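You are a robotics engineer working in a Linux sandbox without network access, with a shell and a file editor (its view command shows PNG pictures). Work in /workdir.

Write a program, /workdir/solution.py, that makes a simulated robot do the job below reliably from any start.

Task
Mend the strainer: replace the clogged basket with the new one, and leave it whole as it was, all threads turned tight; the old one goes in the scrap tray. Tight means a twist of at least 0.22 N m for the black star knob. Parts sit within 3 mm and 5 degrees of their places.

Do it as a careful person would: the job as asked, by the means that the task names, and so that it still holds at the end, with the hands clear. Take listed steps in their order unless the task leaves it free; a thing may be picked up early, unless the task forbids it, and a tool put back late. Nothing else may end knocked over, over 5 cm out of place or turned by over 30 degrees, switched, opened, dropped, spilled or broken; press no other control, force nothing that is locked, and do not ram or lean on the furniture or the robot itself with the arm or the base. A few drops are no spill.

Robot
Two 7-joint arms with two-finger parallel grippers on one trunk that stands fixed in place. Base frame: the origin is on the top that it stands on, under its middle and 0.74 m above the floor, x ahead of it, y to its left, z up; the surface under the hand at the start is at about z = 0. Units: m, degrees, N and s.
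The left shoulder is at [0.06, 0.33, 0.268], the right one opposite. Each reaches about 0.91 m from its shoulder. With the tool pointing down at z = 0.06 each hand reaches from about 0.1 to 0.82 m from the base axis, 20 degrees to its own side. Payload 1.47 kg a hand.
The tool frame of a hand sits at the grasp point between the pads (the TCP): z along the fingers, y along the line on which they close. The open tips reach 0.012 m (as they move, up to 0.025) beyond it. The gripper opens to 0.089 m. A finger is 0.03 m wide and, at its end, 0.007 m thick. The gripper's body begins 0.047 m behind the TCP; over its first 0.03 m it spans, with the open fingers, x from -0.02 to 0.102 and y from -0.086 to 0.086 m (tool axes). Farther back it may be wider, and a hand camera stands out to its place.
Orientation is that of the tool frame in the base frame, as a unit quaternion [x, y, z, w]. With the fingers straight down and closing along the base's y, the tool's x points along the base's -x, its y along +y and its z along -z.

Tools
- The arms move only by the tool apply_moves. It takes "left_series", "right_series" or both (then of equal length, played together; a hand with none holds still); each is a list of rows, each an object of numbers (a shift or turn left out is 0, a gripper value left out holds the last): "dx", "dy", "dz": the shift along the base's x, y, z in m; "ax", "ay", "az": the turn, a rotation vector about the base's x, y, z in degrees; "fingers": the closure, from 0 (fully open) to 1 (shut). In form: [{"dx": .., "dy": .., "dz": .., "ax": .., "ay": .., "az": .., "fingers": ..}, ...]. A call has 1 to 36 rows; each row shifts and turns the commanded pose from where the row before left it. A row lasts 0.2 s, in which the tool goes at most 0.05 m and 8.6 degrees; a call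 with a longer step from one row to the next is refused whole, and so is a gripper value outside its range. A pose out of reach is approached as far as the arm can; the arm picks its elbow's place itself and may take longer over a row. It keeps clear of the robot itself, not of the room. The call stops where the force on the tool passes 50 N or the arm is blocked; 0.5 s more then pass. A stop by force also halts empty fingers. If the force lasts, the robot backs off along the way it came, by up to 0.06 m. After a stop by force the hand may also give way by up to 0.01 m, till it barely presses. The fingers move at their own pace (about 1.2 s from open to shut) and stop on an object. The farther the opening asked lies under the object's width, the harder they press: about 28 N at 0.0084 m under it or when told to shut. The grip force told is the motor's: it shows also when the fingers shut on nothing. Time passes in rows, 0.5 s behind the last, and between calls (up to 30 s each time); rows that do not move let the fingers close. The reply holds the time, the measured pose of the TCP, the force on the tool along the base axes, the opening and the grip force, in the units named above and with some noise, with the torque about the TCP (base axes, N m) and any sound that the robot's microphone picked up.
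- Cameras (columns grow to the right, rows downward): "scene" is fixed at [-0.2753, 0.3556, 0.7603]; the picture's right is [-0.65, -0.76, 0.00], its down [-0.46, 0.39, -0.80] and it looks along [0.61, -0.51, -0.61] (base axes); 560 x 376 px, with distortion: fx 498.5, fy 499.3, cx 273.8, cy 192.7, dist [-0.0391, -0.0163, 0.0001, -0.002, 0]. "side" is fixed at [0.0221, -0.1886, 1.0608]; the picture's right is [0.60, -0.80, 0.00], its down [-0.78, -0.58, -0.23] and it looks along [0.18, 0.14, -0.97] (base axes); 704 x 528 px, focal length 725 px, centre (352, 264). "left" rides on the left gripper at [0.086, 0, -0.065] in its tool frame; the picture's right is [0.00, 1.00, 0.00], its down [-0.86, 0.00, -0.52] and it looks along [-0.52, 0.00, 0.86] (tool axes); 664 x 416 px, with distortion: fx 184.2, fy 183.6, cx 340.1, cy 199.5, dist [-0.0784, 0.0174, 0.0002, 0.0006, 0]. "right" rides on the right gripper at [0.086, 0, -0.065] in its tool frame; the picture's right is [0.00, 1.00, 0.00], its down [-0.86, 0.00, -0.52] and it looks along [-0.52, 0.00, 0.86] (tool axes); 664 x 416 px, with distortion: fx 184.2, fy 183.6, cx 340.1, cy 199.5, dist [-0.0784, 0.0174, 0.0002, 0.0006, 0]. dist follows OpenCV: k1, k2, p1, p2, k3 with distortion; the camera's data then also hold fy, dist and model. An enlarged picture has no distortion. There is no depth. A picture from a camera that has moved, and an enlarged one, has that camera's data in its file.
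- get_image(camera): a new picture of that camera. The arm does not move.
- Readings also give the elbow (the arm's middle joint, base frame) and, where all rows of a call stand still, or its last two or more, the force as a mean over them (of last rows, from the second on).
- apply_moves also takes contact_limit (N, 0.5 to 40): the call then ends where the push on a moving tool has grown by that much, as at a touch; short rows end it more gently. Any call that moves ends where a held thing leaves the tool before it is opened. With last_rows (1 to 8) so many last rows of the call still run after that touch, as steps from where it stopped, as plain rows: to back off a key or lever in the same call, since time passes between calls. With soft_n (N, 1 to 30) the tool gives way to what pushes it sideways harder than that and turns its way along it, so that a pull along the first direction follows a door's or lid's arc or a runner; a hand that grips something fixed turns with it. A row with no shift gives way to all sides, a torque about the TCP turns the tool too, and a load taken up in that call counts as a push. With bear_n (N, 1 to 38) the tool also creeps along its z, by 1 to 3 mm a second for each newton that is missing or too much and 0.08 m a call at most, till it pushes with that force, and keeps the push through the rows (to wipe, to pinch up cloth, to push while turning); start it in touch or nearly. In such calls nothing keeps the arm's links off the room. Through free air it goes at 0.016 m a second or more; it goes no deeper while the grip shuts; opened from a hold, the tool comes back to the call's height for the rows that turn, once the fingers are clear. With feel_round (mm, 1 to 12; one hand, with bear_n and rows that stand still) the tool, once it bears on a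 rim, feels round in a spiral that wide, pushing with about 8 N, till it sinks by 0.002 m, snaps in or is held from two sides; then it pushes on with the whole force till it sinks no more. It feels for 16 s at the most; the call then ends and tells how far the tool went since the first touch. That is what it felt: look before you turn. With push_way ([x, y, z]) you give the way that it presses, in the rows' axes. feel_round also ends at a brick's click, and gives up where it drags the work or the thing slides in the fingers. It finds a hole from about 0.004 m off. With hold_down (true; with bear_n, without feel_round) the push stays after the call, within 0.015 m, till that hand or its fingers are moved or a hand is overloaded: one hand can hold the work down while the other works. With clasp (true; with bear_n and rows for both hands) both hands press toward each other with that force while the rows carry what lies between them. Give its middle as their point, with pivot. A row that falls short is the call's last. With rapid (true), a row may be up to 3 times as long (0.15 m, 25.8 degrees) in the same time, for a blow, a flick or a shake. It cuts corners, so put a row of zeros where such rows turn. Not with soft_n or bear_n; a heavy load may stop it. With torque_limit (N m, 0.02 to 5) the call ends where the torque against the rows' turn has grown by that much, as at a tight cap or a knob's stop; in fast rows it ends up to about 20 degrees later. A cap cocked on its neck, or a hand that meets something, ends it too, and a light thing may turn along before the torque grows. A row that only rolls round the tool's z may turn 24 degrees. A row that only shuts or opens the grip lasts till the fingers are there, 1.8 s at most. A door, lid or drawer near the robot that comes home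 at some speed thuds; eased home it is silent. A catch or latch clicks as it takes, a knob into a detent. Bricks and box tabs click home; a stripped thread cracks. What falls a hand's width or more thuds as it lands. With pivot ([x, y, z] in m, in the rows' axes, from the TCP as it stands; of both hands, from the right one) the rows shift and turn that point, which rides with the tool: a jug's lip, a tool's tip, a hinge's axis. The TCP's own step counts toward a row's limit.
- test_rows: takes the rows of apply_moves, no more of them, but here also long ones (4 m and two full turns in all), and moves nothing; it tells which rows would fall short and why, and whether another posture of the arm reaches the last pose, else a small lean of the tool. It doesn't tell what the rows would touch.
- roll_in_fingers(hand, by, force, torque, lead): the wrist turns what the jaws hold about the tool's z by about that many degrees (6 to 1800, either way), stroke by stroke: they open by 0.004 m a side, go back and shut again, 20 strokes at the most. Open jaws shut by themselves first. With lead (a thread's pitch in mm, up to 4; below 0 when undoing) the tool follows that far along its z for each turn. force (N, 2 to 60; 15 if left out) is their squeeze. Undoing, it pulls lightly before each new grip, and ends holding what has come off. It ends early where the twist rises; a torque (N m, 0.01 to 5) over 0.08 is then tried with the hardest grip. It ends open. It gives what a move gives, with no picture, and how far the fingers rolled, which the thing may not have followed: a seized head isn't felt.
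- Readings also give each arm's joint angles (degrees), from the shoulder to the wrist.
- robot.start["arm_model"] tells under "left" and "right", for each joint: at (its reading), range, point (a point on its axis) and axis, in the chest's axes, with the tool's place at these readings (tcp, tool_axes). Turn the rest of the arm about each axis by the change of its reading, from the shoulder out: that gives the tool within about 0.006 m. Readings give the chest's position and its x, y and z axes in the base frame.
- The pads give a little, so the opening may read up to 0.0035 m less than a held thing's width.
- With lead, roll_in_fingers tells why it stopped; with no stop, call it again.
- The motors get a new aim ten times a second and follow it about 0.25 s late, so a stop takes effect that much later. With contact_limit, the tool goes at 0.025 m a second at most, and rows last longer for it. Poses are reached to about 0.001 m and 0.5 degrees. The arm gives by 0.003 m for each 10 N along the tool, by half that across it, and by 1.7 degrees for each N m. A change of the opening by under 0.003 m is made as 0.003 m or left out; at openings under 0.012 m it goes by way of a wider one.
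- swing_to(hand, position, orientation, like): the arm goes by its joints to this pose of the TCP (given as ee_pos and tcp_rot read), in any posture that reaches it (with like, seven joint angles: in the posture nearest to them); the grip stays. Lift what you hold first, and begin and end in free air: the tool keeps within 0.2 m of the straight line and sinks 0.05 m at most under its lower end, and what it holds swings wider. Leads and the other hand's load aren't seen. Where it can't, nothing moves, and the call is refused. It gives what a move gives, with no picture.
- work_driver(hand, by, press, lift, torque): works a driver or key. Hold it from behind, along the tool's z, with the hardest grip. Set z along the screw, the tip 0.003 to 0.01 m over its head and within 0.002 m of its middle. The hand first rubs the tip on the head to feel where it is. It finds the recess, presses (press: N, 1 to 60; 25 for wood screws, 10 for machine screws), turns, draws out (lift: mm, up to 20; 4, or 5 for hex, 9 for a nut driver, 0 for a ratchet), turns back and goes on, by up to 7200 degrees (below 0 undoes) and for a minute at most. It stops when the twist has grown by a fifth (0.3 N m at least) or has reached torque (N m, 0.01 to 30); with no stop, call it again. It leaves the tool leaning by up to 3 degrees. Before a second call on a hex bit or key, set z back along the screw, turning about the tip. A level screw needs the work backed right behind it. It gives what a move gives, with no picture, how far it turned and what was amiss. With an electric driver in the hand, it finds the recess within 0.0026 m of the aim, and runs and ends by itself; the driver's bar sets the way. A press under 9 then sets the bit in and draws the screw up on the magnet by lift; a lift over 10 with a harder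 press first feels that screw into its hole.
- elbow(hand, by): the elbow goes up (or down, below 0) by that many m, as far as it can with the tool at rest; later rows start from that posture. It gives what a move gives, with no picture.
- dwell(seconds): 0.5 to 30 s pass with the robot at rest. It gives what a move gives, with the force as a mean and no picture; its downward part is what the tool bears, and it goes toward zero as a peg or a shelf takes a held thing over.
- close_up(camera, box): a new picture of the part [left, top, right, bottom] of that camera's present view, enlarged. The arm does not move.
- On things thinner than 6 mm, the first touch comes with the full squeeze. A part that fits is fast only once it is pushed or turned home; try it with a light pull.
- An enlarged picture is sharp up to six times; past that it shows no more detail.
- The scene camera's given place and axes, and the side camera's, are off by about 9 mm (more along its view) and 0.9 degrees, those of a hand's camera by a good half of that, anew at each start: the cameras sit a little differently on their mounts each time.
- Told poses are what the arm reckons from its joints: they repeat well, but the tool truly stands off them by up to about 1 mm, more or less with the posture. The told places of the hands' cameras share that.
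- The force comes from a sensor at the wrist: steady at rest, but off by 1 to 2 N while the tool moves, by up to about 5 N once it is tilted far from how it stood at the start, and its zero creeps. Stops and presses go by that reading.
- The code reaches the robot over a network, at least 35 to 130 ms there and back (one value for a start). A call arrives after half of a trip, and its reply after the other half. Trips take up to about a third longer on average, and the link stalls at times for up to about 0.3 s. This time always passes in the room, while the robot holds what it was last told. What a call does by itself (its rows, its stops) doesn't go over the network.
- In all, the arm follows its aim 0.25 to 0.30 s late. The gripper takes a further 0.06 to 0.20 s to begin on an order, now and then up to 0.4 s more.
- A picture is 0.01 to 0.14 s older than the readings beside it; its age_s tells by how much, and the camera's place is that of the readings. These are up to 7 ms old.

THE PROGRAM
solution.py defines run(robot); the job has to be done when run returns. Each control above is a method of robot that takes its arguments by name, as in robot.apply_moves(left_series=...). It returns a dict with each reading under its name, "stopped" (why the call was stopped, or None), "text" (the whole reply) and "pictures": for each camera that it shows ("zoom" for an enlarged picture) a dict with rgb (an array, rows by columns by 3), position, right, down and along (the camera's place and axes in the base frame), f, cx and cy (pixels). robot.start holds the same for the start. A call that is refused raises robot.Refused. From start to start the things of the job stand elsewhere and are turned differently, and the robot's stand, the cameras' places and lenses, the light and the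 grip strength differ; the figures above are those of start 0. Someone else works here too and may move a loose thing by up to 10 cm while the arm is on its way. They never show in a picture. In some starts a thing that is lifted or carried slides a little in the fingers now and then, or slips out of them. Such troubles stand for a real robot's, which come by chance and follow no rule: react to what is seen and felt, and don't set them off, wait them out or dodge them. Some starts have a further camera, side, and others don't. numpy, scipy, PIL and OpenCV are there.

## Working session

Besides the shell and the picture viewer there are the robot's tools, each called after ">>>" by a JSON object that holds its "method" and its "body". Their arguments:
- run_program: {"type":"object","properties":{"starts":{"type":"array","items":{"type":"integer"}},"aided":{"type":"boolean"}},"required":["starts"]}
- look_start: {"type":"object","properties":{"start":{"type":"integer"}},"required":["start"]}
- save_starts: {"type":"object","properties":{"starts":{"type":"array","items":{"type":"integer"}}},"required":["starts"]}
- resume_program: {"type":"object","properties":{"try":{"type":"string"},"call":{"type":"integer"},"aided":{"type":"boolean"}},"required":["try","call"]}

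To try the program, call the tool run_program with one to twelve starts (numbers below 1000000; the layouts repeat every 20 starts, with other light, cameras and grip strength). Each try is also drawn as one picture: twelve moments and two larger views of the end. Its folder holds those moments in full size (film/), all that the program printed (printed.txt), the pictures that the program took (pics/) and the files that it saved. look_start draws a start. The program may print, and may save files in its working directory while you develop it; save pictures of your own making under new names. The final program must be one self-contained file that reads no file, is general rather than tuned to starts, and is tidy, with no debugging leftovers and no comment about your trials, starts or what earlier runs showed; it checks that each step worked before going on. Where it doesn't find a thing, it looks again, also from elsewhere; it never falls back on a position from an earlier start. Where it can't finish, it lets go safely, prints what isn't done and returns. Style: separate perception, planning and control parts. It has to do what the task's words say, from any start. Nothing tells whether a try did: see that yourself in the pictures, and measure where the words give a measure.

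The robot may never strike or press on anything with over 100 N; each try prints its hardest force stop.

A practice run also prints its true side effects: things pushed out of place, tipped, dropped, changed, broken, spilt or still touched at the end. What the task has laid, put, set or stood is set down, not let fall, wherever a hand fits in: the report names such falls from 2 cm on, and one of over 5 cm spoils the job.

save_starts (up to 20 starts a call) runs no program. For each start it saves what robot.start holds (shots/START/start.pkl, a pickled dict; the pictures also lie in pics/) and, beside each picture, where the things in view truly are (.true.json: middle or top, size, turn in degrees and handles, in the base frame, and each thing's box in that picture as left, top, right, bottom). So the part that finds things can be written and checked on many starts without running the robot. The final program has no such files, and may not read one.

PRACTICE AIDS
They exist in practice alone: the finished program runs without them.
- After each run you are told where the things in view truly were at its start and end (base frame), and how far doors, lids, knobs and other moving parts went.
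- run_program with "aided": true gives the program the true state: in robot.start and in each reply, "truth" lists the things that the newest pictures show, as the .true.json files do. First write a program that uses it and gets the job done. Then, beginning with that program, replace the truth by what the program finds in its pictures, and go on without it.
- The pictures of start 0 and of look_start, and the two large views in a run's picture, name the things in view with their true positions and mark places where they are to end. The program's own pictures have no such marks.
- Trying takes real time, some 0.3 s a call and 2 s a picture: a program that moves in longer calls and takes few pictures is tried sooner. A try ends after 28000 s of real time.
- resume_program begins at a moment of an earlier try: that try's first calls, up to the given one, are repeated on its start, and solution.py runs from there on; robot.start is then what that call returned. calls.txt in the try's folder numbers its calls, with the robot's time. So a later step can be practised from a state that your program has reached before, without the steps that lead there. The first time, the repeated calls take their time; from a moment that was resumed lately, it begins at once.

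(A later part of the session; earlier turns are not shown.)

```bash
cd /workdir && cat build.sh && wc -l src/* dev/hooks.py && cat src/1_model.py
```

```text
#!/bin/sh
# build.sh [dev] [extra files]
cd /workdir; cat src/*.py > solution.py
if [ "$1" = dev ]; then shift; cat dev/hooks.py "$@" >> solution.py; fi
python3 -m py_compile solution.py && wc -l solution.py
  171 src/1_model.py
  125 src/2a_shapes.py
   76 src/2b_models.py
  206 src/2c_views.py
  178 src/2d_find.py
  101 src/2e_measure.py
  361 src/3_planning.py
  139 src/4_control.py
  389 src/5_job.py
   83 dev/hooks.py
 1829 total
"""Replace the clogged basket of the coolant strainer.

The strainer is taken apart (knobs, bar, bell, plug), the clogged basket goes in the scrap tray,
and the strainer is built up again round the new basket, as its leaflet shows.

Parts of this file: geometry and dimensions, perception, planning, control, the job.
Lengths are in m, angles in degrees, and poses in the robot's base frame unless noted.
"""
from contextlib import suppress
from dataclasses import dataclass
from functools import cache, cached_property, partial
from itertools import product

import cv2
import numpy as np
from scipy import ndimage
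from scipy.spatial.transform import Rotation

# ----------------------------------------------------------------------------------------------
# Geometry
# ----------------------------------------------------------------------------------------------

UP = np.array([0.0, 0.0, 1.0])


def wrap(angle, period=360):
    return (angle + period / 2) % period - period / 2


def heading(vector):
    return np.degrees(np.arctan2(vector[1], vector[0]))


def toward(angle):
    return np.array([np.cos(np.radians(angle)), np.sin(np.radians(angle)), 0.0])


def turn(rotation_vector):
    return Rotation.from_rotvec(rotation_vector, degrees=True).as_matrix()


def turn_between(start, end):
    return Rotation.from_matrix(end @ start.T).as_rotvec(degrees=True)


def swing(start, end):
    """The rotation vector of the smallest turn that takes one unit vector to another."""
    axis = np.cross(start, end)
    size = np.linalg.norm(axis)
    return axis * np.degrees(np.arctan2(size, start @ end)) / max(size, 1e-9)


def level_distance(a, b):
    return float(np.hypot(a[0] - b[0], a[1] - b[1]))


class Pose:
    """A rigid frame: position p and rotation matrix R."""

    def __init__(self, p=(0, 0, 0), R=None):
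        self.p = np.array(p, float)
        self.R = np.eye(3) if R is None else R

    def __matmul__(self, other):
        return Pose(self.p + self.R @ other.p, self.R @ other.R)

    def __call__(self, points):
        return np.asarray(points) @ self.R.T + self.p

    def inverse(self):
        return Pose(-self.R.T @ self.p, self.R.T)

    def shifted(self, shift):
        return Pose(self.p + shift, self.R)

    def raised(self, height):
        return self.shifted(height * UP)

    def at_height(self, z):
        return self.raised(z - self.p[2])

    @property
    def axis(self):
        return self.R[:, 2]

    @property
    def yaw(self):
        return heading(self.R[:, 0])

    @property
    def lean(self):
        return np.degrees(np.arctan2(self.R[2, 0], -self.R[2, 2]))

    @property
    def tilt(self):
        return np.degrees(np.arccos(np.clip(self.R[2, 2], -1, 1)))


def upright(position, yaw=0.0):
    return Pose(position, turn(yaw * UP))


def tool_pose(position, yaw, lean=0.0):
    """Fingers down, camera side towards yaw; a positive lean points the fingers that way too."""
    return Pose(position, turn(yaw * UP) @ turn([0, -lean, 0]) @ np.diag([1.0, -1.0, -1.0]))


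# ----------------------------------------------------------------------------------------------
# Dimensions
# ----------------------------------------------------------------------------------------------

STUD_OFFSET = 0.064
STUD_TOP = 0.177
THREAD_PITCH = 0.00125
THREAD_START = 0.172
TRAY_SIZE = (0.15, 0.12, 0.04)
TRAY_FLOOR = 0.004
FULL_GAP = 0.089
PAD_MIDDLE = 0.012
SHOULDERS = {'left': np.array([0.06, 0.33, 0.268]), 'right': np.array([0.06, -0.33, 0.268])}


def finger_tip(gap):
    """How far the finger tips reach beyond the TCP at this opening."""
    return float(np.interp(gap, [0.035, 0.055, 0.072, FULL_GAP], [0.025, 0.0223, 0.0185, 0.012]))


@dataclass(frozen=True)
class Part:
    """A loose part. Its frame stands at the middle of its foot, with z along its axis.

    It is gripped at the height grip when it stands, and at the height waist when it has fallen.
    """
    name: str
    kind: str
    height: float
    radius: float
    grip: float
    grip_width: float
    waist: float
    seat: tuple


KNOBS = (Part('first knob', 'knob', 0.022, 0.018, 0.0155, 0.0325, 0.015, (-STUD_OFFSET, 0, 0.164)),
         Part('second knob', 'knob', 0.022, 0.018, 0.0155, 0.0325, 0.015, (STUD_OFFSET, 0, 0.164)))
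BAR = Part('clamp bar', 'bar', 0.012, 0.085, 0.015, 0.030, 0.006, (0, 0, 0.152))
BELL = Part('bell cover', 'bell', 0.108, 0.036, 0.063, 0.072, 0.055, (0, 0, 0.044))
PLUG = Part('magnet plug', 'plug', 0.035, 0.023, 0.032, 0.0156, 0.0153, (0, 0, 0.088))
OLD_BASKET = Part('clogged basket', 'old basket', 0.072, 0.023, 0.052, 0.046, 0.036, (0, 0, 0.030))
NEW_BASKET = Part('new basket', 'new basket', 0.072, 0.023, 0.052, 0.046, 0.036, (0, 0, 0.030))
TRAY = Part('scrap tray', 'tray', TRAY_SIZE[2], 0.096, 0, 0, 0, ())

ROUND_KINDS = ('bell', 'plug', 'old basket', 'new basket')
FALLEN_TILTS = {'knob': (55, 90, 180), 'plug': (73, 131, 180), 'bell': (90,), 'old basket': (90, 180),
                'new basket': (90, 180)}


class Trouble(Exception):
    """The job can't go on."""


class Setback(Exception):
    """A step didn't work and may be tried again."""


class Lost(Setback):
    """A part isn't where it was thought to be."""

    def __init__(self, part):
        super().__init__(f'the {part.name} was not where it should be')
        self.part = part
```

```bash
cd /workdir && cat src/5_job.py
```

```text
# ----------------------------------------------------------------------------------------------
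# Control: the steps of the work, each with its checks
# ----------------------------------------------------------------------------------------------

STRAINER_SPOTTED, PART_SPOTTED, CALIBRATED, SEEN, SEEN_IN_HAND = 0.17, 0.38, 0.5, 0.4, 0.27
WORK_CENTRE = np.array([0.35, 0.0, 0.0])
ATTEMPTS = 12
SNUG_TORQUE, TIGHT_TORQUE = 0.1, 0.45
THREAD_TURN = (THREAD_START - KNOBS[0].seat[2]) / THREAD_PITCH * 360


class Worker:
    def __init__(self, robot):
        self.arms = {side: Arm(robot, side) for side in SHOULDERS}
        self.views = [arm.first_view for arm in self.arms.values()]
        self.arm = self.main = self.scene = None
        self.missing, self.strokes = [], {}

    # Getting about

    def planner(self):
        return Planner(self.scene.ground, self.scene.things(self.arm.load), self.arm.side)

    def approach(self, choices, gap=None, then=()):
        """Goes to a clear height over the first choice that the arm can reach, and gives it."""
        arm, planner = self.arm, self.planner()
        start = arm.tool
        points = loaded_points(arm.load, arm.held) if arm.load else np.vstack(
            [hand_points(round(width, 3)) for width in (arm.gap, gap or arm.gap)])
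        for _, tool in cheapest_first((cost + effort(start, tool), tool) for cost, tool in choices)[:16]:
            for lift, flight in planner.routes(start, tool, points):
                if arm.reaches([*lift, *flight, tool, *then]):
                    arm.follow([lift, flight], gap)
                    return tool
        return None

    def engage(self, side):
        """Lets this arm take over from the other."""
        if self.arm.side != side:
            self.approach([(0, home_pose(self.arm.side))])
            self.arm.swing_to_rest()
            self.arm = self.arms[side]
            self.arm.swing_home()
        if not self.arm.calibrated:
            self.calibrate()

    def back_off(self):
        with suppress(Setback):
            if not self.arm.load:
                self.arm.set_gap(self.arm.gap + 0.02)
            self.arm.follow([[self.arm.tool.raised(0.05)]])

    def keep_trying(self, step, *arguments):
        """Repeats a step till it tells that it is done, searching for whatever gets lost."""
        last = None
        for _ in range(ATTEMPTS):
            try:
                while self.missing:
                    self.search(self.missing[-1])
                    self.missing.pop()
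                if step(*arguments):
                    return
            except Setback as setback:
                last = setback
                if isinstance(setback, Lost):
                    self.note_loss(setback.part)
                self.back_off()
        raise Trouble(last or 'it was tried too often')

    def note_loss(self, part):
        if part is self.arm.load:
            self.scene.poses[part] = upright(self.arm.tool.p * (1 - UP))
            self.arm.release(0.02)
        if part not in self.missing:
            self.missing.append(part)

    # Looking

    def survey(self):
        for arm in sorted(self.arms.values(), key=lambda arm: abs(arm.tool.p[1])):
            arm.swing_home()
        self.scene = Scene(self.spot_strainer())
        self.map_table()
        self.main = choose_main_side(self.scene)
        self.arm = self.arms[self.main]
        next(arm for arm in self.arms.values() if arm is not self.arm).swing_to_rest()
        self.scene.set_site(self.calibrate())
        self.map_table()
        for part in (TRAY, NEW_BASKET):
            if part not in self.scene.poses:
                self.search(part)

    def spot_strainer(self):
        for angle in (0, 110, -220):
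            for arm in self.arms.values():
                if angle:
                    arm.play(roll_rows(angle))
                self.views.append(arm.view())
            found = candidates('strainer', self.views, WORK_CENTRE, 0.6)
            if found and found[0][0] > STRAINER_SPOTTED:
                return found[0][1]
        raise Trouble('the strainer is nowhere to be seen')

    def map_table(self):
        scene = self.scene
        for arm in self.arms.values():
            arm.lens.table_colour = table_colour([view for view in self.views if view.lens is arm.lens], scene.site)
        for part in (TRAY, NEW_BASKET):
            found = candidates(part.kind, self.views, scene.site.p, 0.6, scene.things(part))
            if found and found[0][0] > PART_SPOTTED:
                scene.poses[part] = found[0][1]
        scene.ground = Ground(self.views, scene.site, scene.things())

    def calibrate(self):
        """Looks at the strainer from three sides; gives its pose as this arm's camera has it."""
        arm, site, parts = self.arm, self.scene.site, self.scene.showing()
        for twists in ((-110, 0, 110), (130, 20, -90)):
            views = []
            for twist in twists:
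                if self.approach(self.planner().lookouts(site.p, twist)):
                    self.views.append(arm.view())
                    views.append(arm.zoom(site(strainer_shape(parts).edges[:, :3]), 0.025))
            if len(views) > 1:
                score, site = calibrate(views, site, parts)
                if score > CALIBRATED:
                    arm.calibrated = True
                    return site
        raise Trouble('the strainer could not be measured')

    def zoom_on(self, part, pose, margin):
        return self.arm.zoom(pose(shape_of(part.kind).edges[:, :3]), margin)

    def in_the_way(self, part):
        """What may hide the part from the camera."""
        arm = self.arm
        load = [(shape_of(arm.load.kind), arm.tool @ arm.held)] if arm.load not in (None, part) else []
        return self.scene.things(part, arm.load) + load

    def look(self, part, reach=0.012):
        """Measures the part where it is thought to be."""
        pose = self.scene.poses[part]
        score, pose = measure_resting(part.kind, pose, self.zoom_on(part, pose, reach + 0.005),
                                      self.in_the_way(part), reach)
        if score < SEEN:
            raise Lost(part)
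        self.scene.poses[part] = pose

    def look_at_load(self):
        """Measures how the load sits in the fingers, and tells whether that could be seen."""
        arm, part = self.arm, self.arm.load
        score, held = measure_held(part.kind, arm.held, self.zoom_on(part, arm.tool @ arm.held, 0.012),
                                   self.in_the_way(part))
        if score > SEEN_IN_HAND:
            arm.held = held
        return score > SEEN_IN_HAND

    def search(self, part):
        scene = self.scene
        centre = scene.poses.get(part, scene.site).p * (1 - UP)
        views = []
        for point, twist, reach in search_lookouts(centre):
            if self.approach(self.planner().lookouts(point, twist)):
                views.append(self.arm.view())
                score, pose = max(self.sightings(part, views[-3:], centre, reach), key=lambda fit: fit[0],
                                  default=(0, None))
                if score > SEEN:
                    scene.poses[part] = pose
                    scene.ground.clear(scene.things(self.arm.load))
                    return
        raise Trouble(f'the {part.name} is nowhere to be seen')

    def sightings(self, part, views, centre, reach):
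        """Takes a closer look at each place in sight where the part may be: (likeness, pose)."""
        scene, shape, others = self.scene, shape_of(part.kind), self.in_the_way(part)
        if part.seat and level_distance(centre, scene.site.p) < 0.15:
            view = self.zoom_on(part, scene.seat(part), 0.04)
            for height in (0, 0.008, 0.014, 0.025):
                yield measure_resting(part.kind, scene.seat(part).raised(height), view, others, 0.012 * (height > 0))
        for fallen in (False, True):
            for score, pose in candidates(part.kind, views, centre, reach, others, fallen)[:3]:
                point = pose(shape.middle)
                if score > 0.15 and views[-1].shows(point[None], others)[0] and not scene.taken(part, point):
                    yield identify(part.kind, point, self.zoom_on(part, pose, 0.03), others)

    # Taking and setting down

    def fetch(self, part, goal):
        scene = self.scene
        sides = [self.main] if scene.on_strainer(part) else list(SHOULDERS)
        looked_from = None
        for _ in range(6):
            side, choices = choose_grips(scene, part, goal, sides, self.arm.side)
            self.engage(side)
            tool = self.approach(choices, open_gap(part, scene.poses[part]))
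            if tool is None:
                sides.remove(side)
                if not sides:
                    raise Trouble(f'the {part.name} is out of reach')
            elif looked_from and level_distance(tool.p, looked_from.p) < 0.015:
                self.take(part, tool)
                self.arm.load, self.arm.held = part, squared_in_hand(part, scene.poses[part], self.arm.tool)
                return
            else:
                self.look(part)
                looked_from = tool
        raise Setback(f'the {part.name} would not keep still')

    def take(self, part, tool):
        """Goes down round the part, makes sure that it is still there, and shuts the fingers."""
        arm = self.arm
        arm.feel_to(tool, 8)
        self.look(part, 0.004)
        if arm.tool.p[2] > tool.p[2] + 0.005:
            raise Setback(f'the hand met something on its way to the {part.name}')
        arm.set_gap(0)
        if abs(arm.gap - grip_width(part, self.scene.poses[part])) > 0.007:
            raise Lost(part)

    def set_down(self, goal):
        """Lowers the load on to the goal, still gripped; tells whether this grip allowed that."""
        arm, part = self.arm, self.arm.load
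        if not self.approach(goal.direct_placings(arm.side, arm.held)):
            return False
        if isinstance(goal, TrayGoal):
            self.look(TRAY)
        if not self.look_at_load() and not isinstance(goal, TableGoal):
            return False
        tool = self.approach(goal.direct_placings(arm.side, arm.held))
        if tool is None:
            return False
        wanted = tool @ arm.held
        arm.feel_to(tool.raised(-0.004), 5)
        if arm.tool.p[2] > tool.p[2] + goal.slack:
            self.look_at_load()
            if (arm.tool @ arm.held).p[2] > wanted.p[2] + goal.slack:
                goal.note_miss(wanted.p)
                raise Setback(f'the {part.name} would not go down into its place')
        self.scene.poses[part] = wanted if not standing(wanted) else upright(wanted.p, wanted.yaw)
        return True

    def let_go(self, part):
        """Opens the fingers, rises, and makes sure that the part stands where it was put."""
        self.arm.release(open_gap(part, self.scene.poses[part]))
        self.approach([(0, self.arm.tool)])
        if not standing(self.scene.poses[part]):
            raise Lost(part)
        self.look(part, 0.006)

    def advance(self, part, goal):
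        """Does the next thing that brings the part to its goal; tells whether it is there."""
        if not self.arm.load:
            if goal.reached():
                return True
            if part in KNOBS and self.scene.on_strainer(part):
                self.unscrew(part)
            else:
                self.fetch(part, goal)
        if goal.wants_new_grip() or not self.set_down(goal):
            if not self.set_down(TableGoal(self.scene, part, goal.sides)):
                raise Trouble(f'there is no free place for the {part.name}')
        elif isinstance(goal, StudGoal):
            self.run_down(part)
        self.let_go(part)
        return False

    # Turning the knobs

    def take_knob(self, knob, to_tighten):
        """Grips a knob on its stud, at the start of a stroke."""
        scene = self.scene
        for looked in (False, True):
            pose = scene.poses[knob]
            if level_distance(pose.p, scene.seat(knob).p) < 0.004:
                pose = upright(scene.seat(knob).at_height(pose.p[2]).p, pose.yaw)
            planner = Planner(scene.ground, scene.things(strainer=False), self.main)
            for _, low, span in planner.strokes(knob, pose)[:8]:
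                sweep = [grip_pose(knob, pose, yaw) for yaw in low + np.arange(0, span + 1, 60)]
                sweep = sweep[::-1] if to_tighten else sweep
                if self.approach([(0, sweep[0])], open_gap(knob, pose), sweep):
                    self.strokes[knob] = (low, span)
                    break
            else:
                raise Trouble(f'the hand has no room to turn the {knob.name}')
            if not looked:
                self.look(knob, 0.006)
        self.take(knob, sweep[0])

    def unscrew(self, knob):
        """Turns the knob, stroke by stroke, till it comes off at a light pull."""
        self.engage(self.main)
        arm = self.arm
        self.take_knob(knob, to_tighten=False)
        span = self.strokes[knob][1]
        for _ in range(int(1.6 * THREAD_TURN / span)):
            arm.play([*roll_rows(span, span / 360 * THREAD_PITCH), STILL, STILL])
            weight = arm.reading('wrist_force')[2]
            arm.play([{'dz': 0.003}, STILL, STILL, STILL])
            if weight - arm.reading('wrist_force')[2] < 3:
                start = arm.tool
                if not arm.feel_to(start.raised(0.006), 6):
                    arm.load, arm.held = knob, grip_pose(knob, Pose(), 0).inverse()
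                    return
                arm.follow([[start]])
            arm.play([{'dz': -0.003}, STILL, *regrip_rows(-span)])
        raise Setback(f'the {knob.name} would not come off')

    def run_down(self, knob):
        """Turns the gripped knob down its stud, stroke by stroke, till it is snug."""
        arm, (low, span) = self.arm, self.strokes[knob]
        seat, turned = self.scene.seat(knob), 0
        arm.load = None
        arm.play([{'dz': -0.001}])
        for _ in range(int(1.6 * THREAD_TURN / span)):
            stroke = (arm.tool.yaw - low + 30) % 360 - 30
            snug = arm.play(roll_rows(-stroke, -stroke / 360 * THREAD_PITCH), torque_limit=SNUG_TORQUE)
            left = (arm.tool.yaw - low + 30) % 360 - 30
            turned += stroke - left
            if snug and turned > 0.8 * THREAD_TURN:
                self.scene.poses[knob] = upright(seat.p, arm.tool.yaw)
                return
            foot = seat.raised(max(THREAD_TURN - turned, 0) / 360 * THREAD_PITCH)
            arm.play(regrip_rows(60 * ((span - left + 6) // 60), grip_pose(knob, foot, 0).p - arm.tool.p))
        raise Lost(knob)

    def tighten(self, knob):
        """Turns a snug knob on in small steps; tells whether the twist grew to the torque wanted."""
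        arm = self.arm
        self.take_knob(knob, to_tighten=True)
        tight = False
        for _ in range(self.strokes[knob][1] // 4):
            arm.play([*roll_rows(-4), STILL, STILL])
            if arm.reading('torque')[2] > TIGHT_TORQUE:
                tight = True
                break
        self.scene.poses[knob] = upright(self.scene.seat(knob).p, arm.tool.yaw)
        self.let_go(knob)
        return tight and SeatGoal(self.scene, knob, self.main).reached()

    # The steps of the job

    def take_off(self, part):
        self.keep_trying(self.advance, part, TableGoal(self.scene, part, [self.main]))

    def scrap(self, part):
        self.keep_trying(self.advance, part, TrayGoal(self.scene, part))

    def put_on(self, part):
        goal = (StudGoal(self.scene, part, self.main, sum(self.strokes[part])) if part in KNOBS
                else SeatGoal(self.scene, part, self.main))
        self.keep_trying(self.advance, part, goal)

    def make_tight(self, knob):
        self.keep_trying(self.tighten, knob)

    def withdraw(self):
        """Sets down whatever is still held, and takes the hand out of the way."""
        arm = self.arm
        if arm is None:
            return
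        with suppress(Setback, Trouble):
            if arm.load and self.set_down(TableGoal(self.scene, arm.load, [])):
                arm.release(FULL_GAP)
        self.back_off()
        with suppress(Setback):
            self.approach([(0, home_pose(arm.side))])


# ----------------------------------------------------------------------------------------------
# The job
# ----------------------------------------------------------------------------------------------

def run(robot):
    worker = Worker(robot)
    steps_left = [('look over the table', worker.survey)]
    for words, step, parts in (('take the {} off', worker.take_off, (*KNOBS, BAR, BELL, PLUG)),
                               ('put the {} in the scrap tray', worker.scrap, (OLD_BASKET,)),
                               ('put the {} in its place', worker.put_on, (NEW_BASKET, PLUG, BELL, BAR, *KNOBS)),
                               ('tighten the {}', worker.make_tight, KNOBS)):
        steps_left += [(words.format(part.name), partial(step, part)) for part in parts]
    try:
        while steps_left:
            steps_left[0][1]()
            steps_left.pop(0)
        print('The strainer is mended, and the clogged basket is in the scrap tray.')
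    except (Trouble, Setback, robot.Refused) as trouble:
        print(f'Stopped: {trouble}. Not done: {"; ".join(words for words, _ in steps_left)}.')
    worker.withdraw()
```

```bash
cd /workdir && cat src/3_planning.py
```

```text
# ----------------------------------------------------------------------------------------------
# Planning: grips, places and routes. Choices are lists of (cost, tool pose), the cheapest first.
# ----------------------------------------------------------------------------------------------

FLANGE, WRIST_OFFSET, UPPER_ARM, FOREARM = 0.247, 0.076, 0.298, 0.351
TWIST_RANGE = 160
LEAN_RANGE = (-30, 60)
LEANS = (0, -15, 15, -30, 30, 45)
ALL_YAWS = np.arange(0, 360, 15)
HEADROOM = 0.025
LOOKOUT_HEIGHT = 0.30
IMPOSSIBLE = 100
REGRIP_COST = 2.5


def cheapest_first(choices):
    return sorted((choice for choice in choices if choice[0] < IMPOSSIBLE), key=lambda choice: choice[0])


def least_cost(choices):
    return choices[0][0] if choices else IMPOSSIBLE


def effort(start, end):
    """A small cost that favours the nearer of two choices that are otherwise alike."""
    return level_distance(start.p, end.p) + np.linalg.norm(turn_between(start.R, end.R)) / 400


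@cache
def hand_points(gap):
    """Points on the outside of the hand (tool frame); the first eight are the finger tips."""
    tip, both = finger_tip(gap), np.array([-1, 1])
    return np.vstack([lattice(0.012 * both, [*gap / 2 * both, *(gap / 2 + 0.008) * both], [tip]),
                      lattice(0.018 * both, (gap / 2 + 0.035) * both, [tip - 0.035]),
                      lattice(0.02 * both, steps(0.084, 0.021), [-0.047]),
                      lattice([0.05, 0.075, 0.1], 0.02 * both, [-0.047]),
                      lattice([0.1], 0.02 * both, [-0.09]),
                      *[0.045 * CIRCLE[::4] - back * UP for back in (0.09, 0.14, 0.19, 0.24)]])


def loaded_points(part, held):
    edges = shape_of(part.kind).edges[:, :3]
    outline = np.unique(np.round(edges / 0.012), axis=0, return_index=True)[1]
    return np.vstack([hand_points(part.grip_width + 0.025), held(edges[outline[::1 + len(outline) // 60]])])


def arm_points(shoulder, positions, rotation):
    """For each TCP position, points under the arm's links, and how far the wrist is from the shoulder."""
    axis = rotation[:, 2]
    flange = positions - FLANGE * axis - shoulder
    wrist = flange - WRIST_OFFSET * unit(flange - (flange @ axis)[:, None] * axis)
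    stretch = np.linalg.norm(wrist, axis=1, keepdims=True)
    along = np.clip((UPPER_ARM ** 2 - FOREARM ** 2 + stretch ** 2) / (2 * stretch), -UPPER_ARM, UPPER_ARM)
    way = unit(wrist)
    elbow = along * way + np.sqrt(UPPER_ARM ** 2 - along ** 2) * unit(UP - way[:, 2:] * way)
    links = [0.7 * elbow] + [elbow + share * (wrist - elbow) for share in np.linspace(0, 1, 8)]
    return np.stack(links, axis=1) + shoulder - 0.06 * UP, stretch[:, 0]


@cache
def robot_body(side):
    """The trunk, this arm's pedestal and the other arm at rest."""
    return [(Shape(drum(0.03, 0, 0.6, ANY)), Pose())] + [
        (Shape(drum(*((0.06, 0, 0.33) if name == side else (0.11, 0, 1.0)), ANY)), Pose(shoulder * (1 - UP)))
        for name, shoulder in SHOULDERS.items()]


def home_pose(side):
    return tool_pose(SHOULDERS[side] * [1, 0.9, 0] + [0.27, 0, 0.42], 0)


def standing(pose):
    return pose.tilt < 20


def grip_width(part, pose):
    return part.grip_width if standing(pose) else 2 * part.radius


def open_gap(part, pose):
    return min(grip_width(part, pose) + 0.025, FULL_GAP)


def grip_pose(part, pose, yaw, lean=0):
    """The tool pose that has the part between the pads, with the tips clear of what it rests on."""
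    rotation = tool_pose(0 * UP, yaw, lean).R
    height, depth = (part.grip, PAD_MIDDLE) if standing(pose) else (part.waist, PAD_MIDDLE / 2)
    tool = Pose(pose(height * UP) - depth * rotation[:, 2], rotation)
    floor = pose(shape_of(part.kind).edges[:, :3])[:, 2].min()
    return tool.raised(max(0, floor + 0.002 - tool(hand_points(grip_width(part, pose))[:8])[:, 2].min()))


def upright_lean(held):
    """The lean of the tool at which the held part is upright."""
    return np.degrees(np.arctan2(held.axis[0], -held.axis[2]))


def squared_in_hand(part, pose, tool):
    """The part's pose in the tool frame once the fingers have shut on it and centred it."""
    held, height = tool.inverse() @ pose, part.grip if standing(pose) else part.waist
    return Pose(held(height * UP) * [1, 0, 1], tool_pose(0 * UP, 0, upright_lean(held)).R.T) @ Pose(-height * UP)


def seat_yaws(part, site):
    """The tool's yaws over the strainer: along the bar, or with the hand between the studs."""
    return site.yaw + (np.array([0, 180]) if part is BAR else np.arange(45, 360, 90))


def grip_yaws(part, pose):
    if 20 <= pose.tilt <= 160:
        return heading(pose.axis) + np.array([0, 180])
    return ALL_YAWS if part.kind in ROUND_KINDS else pose.yaw + np.arange(0, 360, 180 if part is BAR else 60)


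class Planner:
    """Weighs the poses and routes of one arm among the obstacles."""
    MARGINS = {0.005: 3.0, 0.02: 1.0, 0.04: 0.3}

    def __init__(self, ground, things, side):
        self.ground, self.side, self.shoulder = ground, side, SHOULDERS[side]
        self.top = np.maximum(ground.height, ground.relief(things))
        solid = np.maximum(self.top, ground.relief(robot_body(side)))
        self.maps = [(self.grown(solid, margin), weight) for margin, weight in self.MARGINS.items()]

    def grown(self, heights, margin):
        size = 2 * round(margin / self.ground.CELL) + 1
        return cv2.dilate(heights, cv2.getStructuringElement(cv2.MORPH_ELLIPSE, (size, size)))

    def azimuth(self, position):
        return heading((position - self.shoulder).T)

    def costs(self, positions, rotation, points):
        """For each TCP position, the cost of crowding the obstacles and of nearing the arm's limits."""
        links, stretch = arm_points(self.shoulder, positions, rotation)
        body = np.concatenate([positions[:, None] + points @ rotation.T, links], axis=1)
        cells = self.ground.cells(body)
        crowding = sum(weight * np.sqrt(ramp(heights[cells] - body[..., 2], 0.001, 0.02).sum(axis=1))
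                       for heights, weight in self.maps)
        twist = np.abs(wrap(heading(rotation[:, 0]) - self.azimuth(positions)))
        return (crowding + 2 * ramp(stretch, 0.59, 0.645) ** 2 + 8 * ramp(stretch, 0.22, 0.1) + twist / 500
                + IMPOSSIBLE * ((stretch > 0.642) | (twist > TWIST_RANGE)))

    def cost(self, tool, points):
        return self.costs(tool.p[None], tool.R, points)[0]

    def grips(self, part, pose, yaws, leans):
        """The grips on a part; those with which a fallen one can be set upright come cheaper."""
        choices = []
        for yaw, lean in product(yaws, leans):
            tool = grip_pose(part, pose, yaw, lean)
            wanted = upright_lean(tool.inverse() @ pose)
            shortfall = abs(wanted - np.clip(wanted, *LEAN_RANGE))
            choices.append((self.cost(tool, hand_points(open_gap(part, pose))) + abs(lean) / 40 + shortfall / 10, tool))
        return cheapest_first(choices)

    def placings(self, part, held, places, costs, yaws):
        """The tool poses that set the held part down at the places, as nearly upright as can be."""
        lean, points, choices = np.clip(upright_lean(held), *LEAN_RANGE), loaded_points(part, held), []
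        for yaw in yaws:
            rotation = tool_pose(0 * UP, yaw, lean).R
            positions = places + resting(shape_of(part.kind), rotation @ held.R).p - rotation @ held.p
            total = costs + self.costs(positions, rotation, points)
            choices += [(total[i], Pose(positions[i], rotation)) for i in np.argsort(total)[:1]]
        return cheapest_first(choices)

    def room(self, places):
        """How far the bare table reaches round each place."""
        return ndimage.distance_transform_edt(self.top < 0.01)[self.ground.cells(places)] * self.ground.CELL

    def lookouts(self, point, twist):
        """Tool poses from which the camera looks down on the point, as nearly as the arm gets there."""
        offsets = lattice(steps(0.36, 0.04), steps(0.36, 0.04), [0])
        positions = np.array([point[0], point[1], LOOKOUT_HEIGHT]) + offsets
        choices = []
        for extra in (0, -30, 30):
            rotation = tool_pose(0 * UP, self.azimuth(point) + twist + extra).R
            total = self.costs(positions, rotation, hand_points(FULL_GAP)) + 25 * np.linalg.norm(offsets, axis=1)
            choices += [(total[i] + abs(extra) / 60, Pose(positions[i], rotation)) for i in np.argsort(total)[:40:8]]
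        return cheapest_first(choices)

    def strokes(self, knob, pose):
        """The spans of yaw through which the hand can turn a knob: (cost, lowest yaw, span)."""
        azimuth = self.azimuth(pose.p)
        yaws = azimuth + wrap(pose.yaw - azimuth, 60) + steps(180, 10)
        costs = np.array([self.cost(grip_pose(knob, pose, yaw), hand_points(open_gap(knob, pose)))
                          + IMPOSSIBLE * (abs(yaw - azimuth) > TWIST_RANGE) for yaw in yaws])
        return cheapest_first((costs[i:i + 1 + span // 10].max() + (240 - span) / 80, yaws[i], span)
                              for span in (240, 180, 120) for i in range(0, len(yaws) - span // 10, 6))

    def routes(self, start, end, points):
        """Ways to a clear height over the end, each of them a lift and a flight that keeps low."""
        first, last = (np.array([self.azimuth(tool.p), level_distance(tool.p, self.shoulder),
                                 wrap(tool.yaw - self.azimuth(tool.p)), tool.lean]) for tool in (start, end))
        count = 2 + int(level_distance(start.p, end.p) / 0.02 + np.abs(last - first)[2:].max() / 8)
        even = np.linspace(0, 1, count)
        early, late = np.clip(2 * even, 0, 1), np.clip(2 * even - 1, 0, 1)
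        heights, choices = self.grown(self.top, 0.025), []
        for travel, turning, penalty in ((even, even, 0), (late, early, 0.5), (early, late, 0.5)):
            values = first + (last - first) * np.column_stack([travel, travel, turning, turning])
            poses = [tool_pose(self.shoulder * (1 - UP) + radius * toward(azimuth), azimuth + twist, lean)
                     for azimuth, radius, twist, lean in values]
            needs = np.array([(heights[self.ground.cells(body)] - body[:, 2]).max() + HEADROOM
                              for body in (pose(points) for pose in poses)])
            needs = np.maximum(needs, start.p[2] + even * min(end.p[2] - start.p[2], 0))
            needs[-1] = max(needs[-1], end.p[2])
            apart = np.abs(np.subtract.outer(np.arange(count), np.arange(count)))
            levels = (needs - 0.03 * np.maximum(apart - 1, 0)).max(axis=1)
            flight = [pose.at_height(level) for pose, level in zip(poses, levels)]
            cost = penalty + 10 * levels.mean() + max(self.cost(pose, points) % IMPOSSIBLE for pose in flight)
            choices.append((cost, [[start.at_height(levels[0])], flight]))
        return [legs for _, legs in cheapest_first(choices)]


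class Goal:
    """Where a part is to be set down and by which hands.

    The tool may lean by max_lean for it, and the part may touch down too early by slack.
    """
    sides, yaws, max_lean, slack = tuple(SHOULDERS), ALL_YAWS, 180, 0.012

    def __init__(self, scene, part):
        self.scene, self.part, self.misses = scene, part, 0

    def obstacles(self):
        return self.scene.things(self.part)

    def note_miss(self, place):
        self.misses += 1

    def wants_new_grip(self):
        """After two misses with one grip, the part is better set down and taken anew."""
        wanted, self.misses = self.misses >= 2, self.misses % 2
        return wanted

    def placings(self, side, held):
        if side not in self.sides or abs(upright_lean(held)) > self.max_lean:
            return []
        planner = Planner(self.scene.ground, self.obstacles(), side)
        return planner.placings(self.part, held, *self.places(planner), self.yaws)

    def prospects(self):
        """The cost of setting the part down, for each hand and lean that it may be taken with."""
        return {(side, lean): abs(lean) / 40 + least_cost(self.placings(
            side, grip_pose(self.part, Pose(), 0, lean).inverse())) for side in SHOULDERS for lean in LEANS}

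    def direct_placings(self, side, held):
        """The placings that are no worse than taking the part anew in another way."""
        limit = min(self.prospects().values()) + REGRIP_COST
        return [choice for choice in self.placings(side, held) if choice[0] < limit]


class SeatGoal(Goal):
    max_lean, slack = 12, 0.0025

    def __init__(self, scene, part, side):
        super().__init__(scene, part)
        self.sides, self.yaws, self.place = (side,), seat_yaws(part, scene.site), scene.seat(part).p

    def obstacles(self):
        return self.scene.things(self.part, strainer=False)

    def places(self, planner):
        return self.place[None], np.zeros(1)

    def reached(self):
        pose = self.scene.poses[self.part]
        return np.linalg.norm(pose.p - self.scene.seat(self.part).p) < 0.0025 and pose.tilt < 4


class StudGoal(SeatGoal):
    """A knob goes on where the thread begins, with the wrist wound up for the first stroke."""
    max_lean = 3

    def __init__(self, scene, knob, side, yaw):
        super().__init__(scene, knob, side)
        self.yaws, self.place[2] = [yaw], THREAD_START


class TrayGoal(Goal):
    max_lean = max(LEANS) + 5

    def places(self, planner):
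        offsets = lattice(steps(0.03, 0.015), steps(0.02, 0.01), [TRAY_FLOOR])
        return self.scene.poses[TRAY](offsets), 20 * np.linalg.norm(offsets, axis=1)

    def obstacles(self):
        return self.scene.things(self.part, TRAY)

    def reached(self):
        middle = (self.scene.poses[TRAY].inverse() @ self.scene.poses[self.part])(self.part.height / 2 * UP)
        return np.all(np.abs(middle) < np.array(TRAY_SIZE) / 2 + [-0.015, -0.015, 0.03])


class TableGoal(Goal):
    """A free place near the strainer, from which these hands can take the part again."""

    def __init__(self, scene, part, takers):
        super().__init__(scene, part)
        self.takers = takers

    def places(self, planner):
        places = self.scene.site(lattice(steps(0.36, 0.02), steps(0.36, 0.02), [0]))
        room = planner.room(places) - min(self.part.radius, 0.06)
        tray = np.abs(self.scene.poses[TRAY].inverse()(places))
        costs = (6 * np.linalg.norm(places - self.scene.seat(self.part).p * (1 - UP), axis=1)
                 + 6 * ramp(room, 0.06, 0) ** 2 + IMPOSSIBLE * np.all(tray < np.array(TRAY_SIZE) / 2, axis=1))
        for side in self.takers:
            reach = np.linalg.norm((places - SHOULDERS[side])[:, :2], axis=1)
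            costs += 3 * ramp(reach, 0.58, 0.70) + 3 * ramp(reach, 0.32, 0.22)
        best = np.argsort(costs)[:300]
        return places[best], costs[best]

    def note_miss(self, place):
        self.scene.ground.block(Shape(drum(self.part.radius, 0, 0.04, ANY)), Pose(place))

    def prospects(self):
        return dict.fromkeys(product(SHOULDERS, LEANS), 0)

    def direct_placings(self, side, held):
        return self.placings(side, held)

    def reached(self):
        return not self.scene.on_strainer(self.part)


def choose_grips(scene, part, goal, sides, busy_side):
    """The hand to take the part with, and its grips, with a view to where the part has to go."""
    pose, mounted = scene.poses[part], scene.on_strainer(part)
    prospects = goal.prospects()
    by_regrip = min(prospects.values()) + REGRIP_COST
    yaws, leans = (seat_yaws(part, scene.site), [0]) if mounted else (grip_yaws(part, pose), LEANS)
    choices = {}
    for side in sides:
        planner = Planner(scene.ground, scene.things(part, strainer=not mounted), side)
        choices[side] = cheapest_first(
            (cost + (side != busy_side) + min(prospects[side, round(tool.lean)], by_regrip) * standing(pose), tool)
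            for cost, tool in planner.grips(part, pose, yaws, leans))
    side = min(sides, key=lambda name: least_cost(choices[name]))
    return side, choices[side]


def choose_main_side(scene):
    """The hand that works on the strainer."""
    def cost(side):
        planner = Planner(scene.ground, scene.things(strainer=False), side)
        total = sum(least_cost(planner.strokes(knob, scene.seat(knob))) for knob in KNOBS)
        total += least_cost(planner.grips(OLD_BASKET, scene.seat(OLD_BASKET), seat_yaws(OLD_BASKET, scene.site), [0]))
        for part in {NEW_BASKET, TRAY} & set(scene.poses):
            planner = Planner(scene.ground, scene.things(part), side)
            total += min(least_cost(planner.grips(NEW_BASKET, scene.poses[part], ALL_YAWS, [0])), REGRIP_COST)
        return total

    return min(SHOULDERS, key=cost)


def search_lookouts(centre):
    """(point, twist, reach) for a search that begins at the centre and widens."""
    near = [(centre, twist, reach) for twist, reach in ((0, 0.2), (130, 0.35), (-130, 0.35))]
    return near + [(centre + 0.25 * toward(angle), twist, 0.7) for angle in range(0, 360, 90) for twist in (-80, 80)]
```

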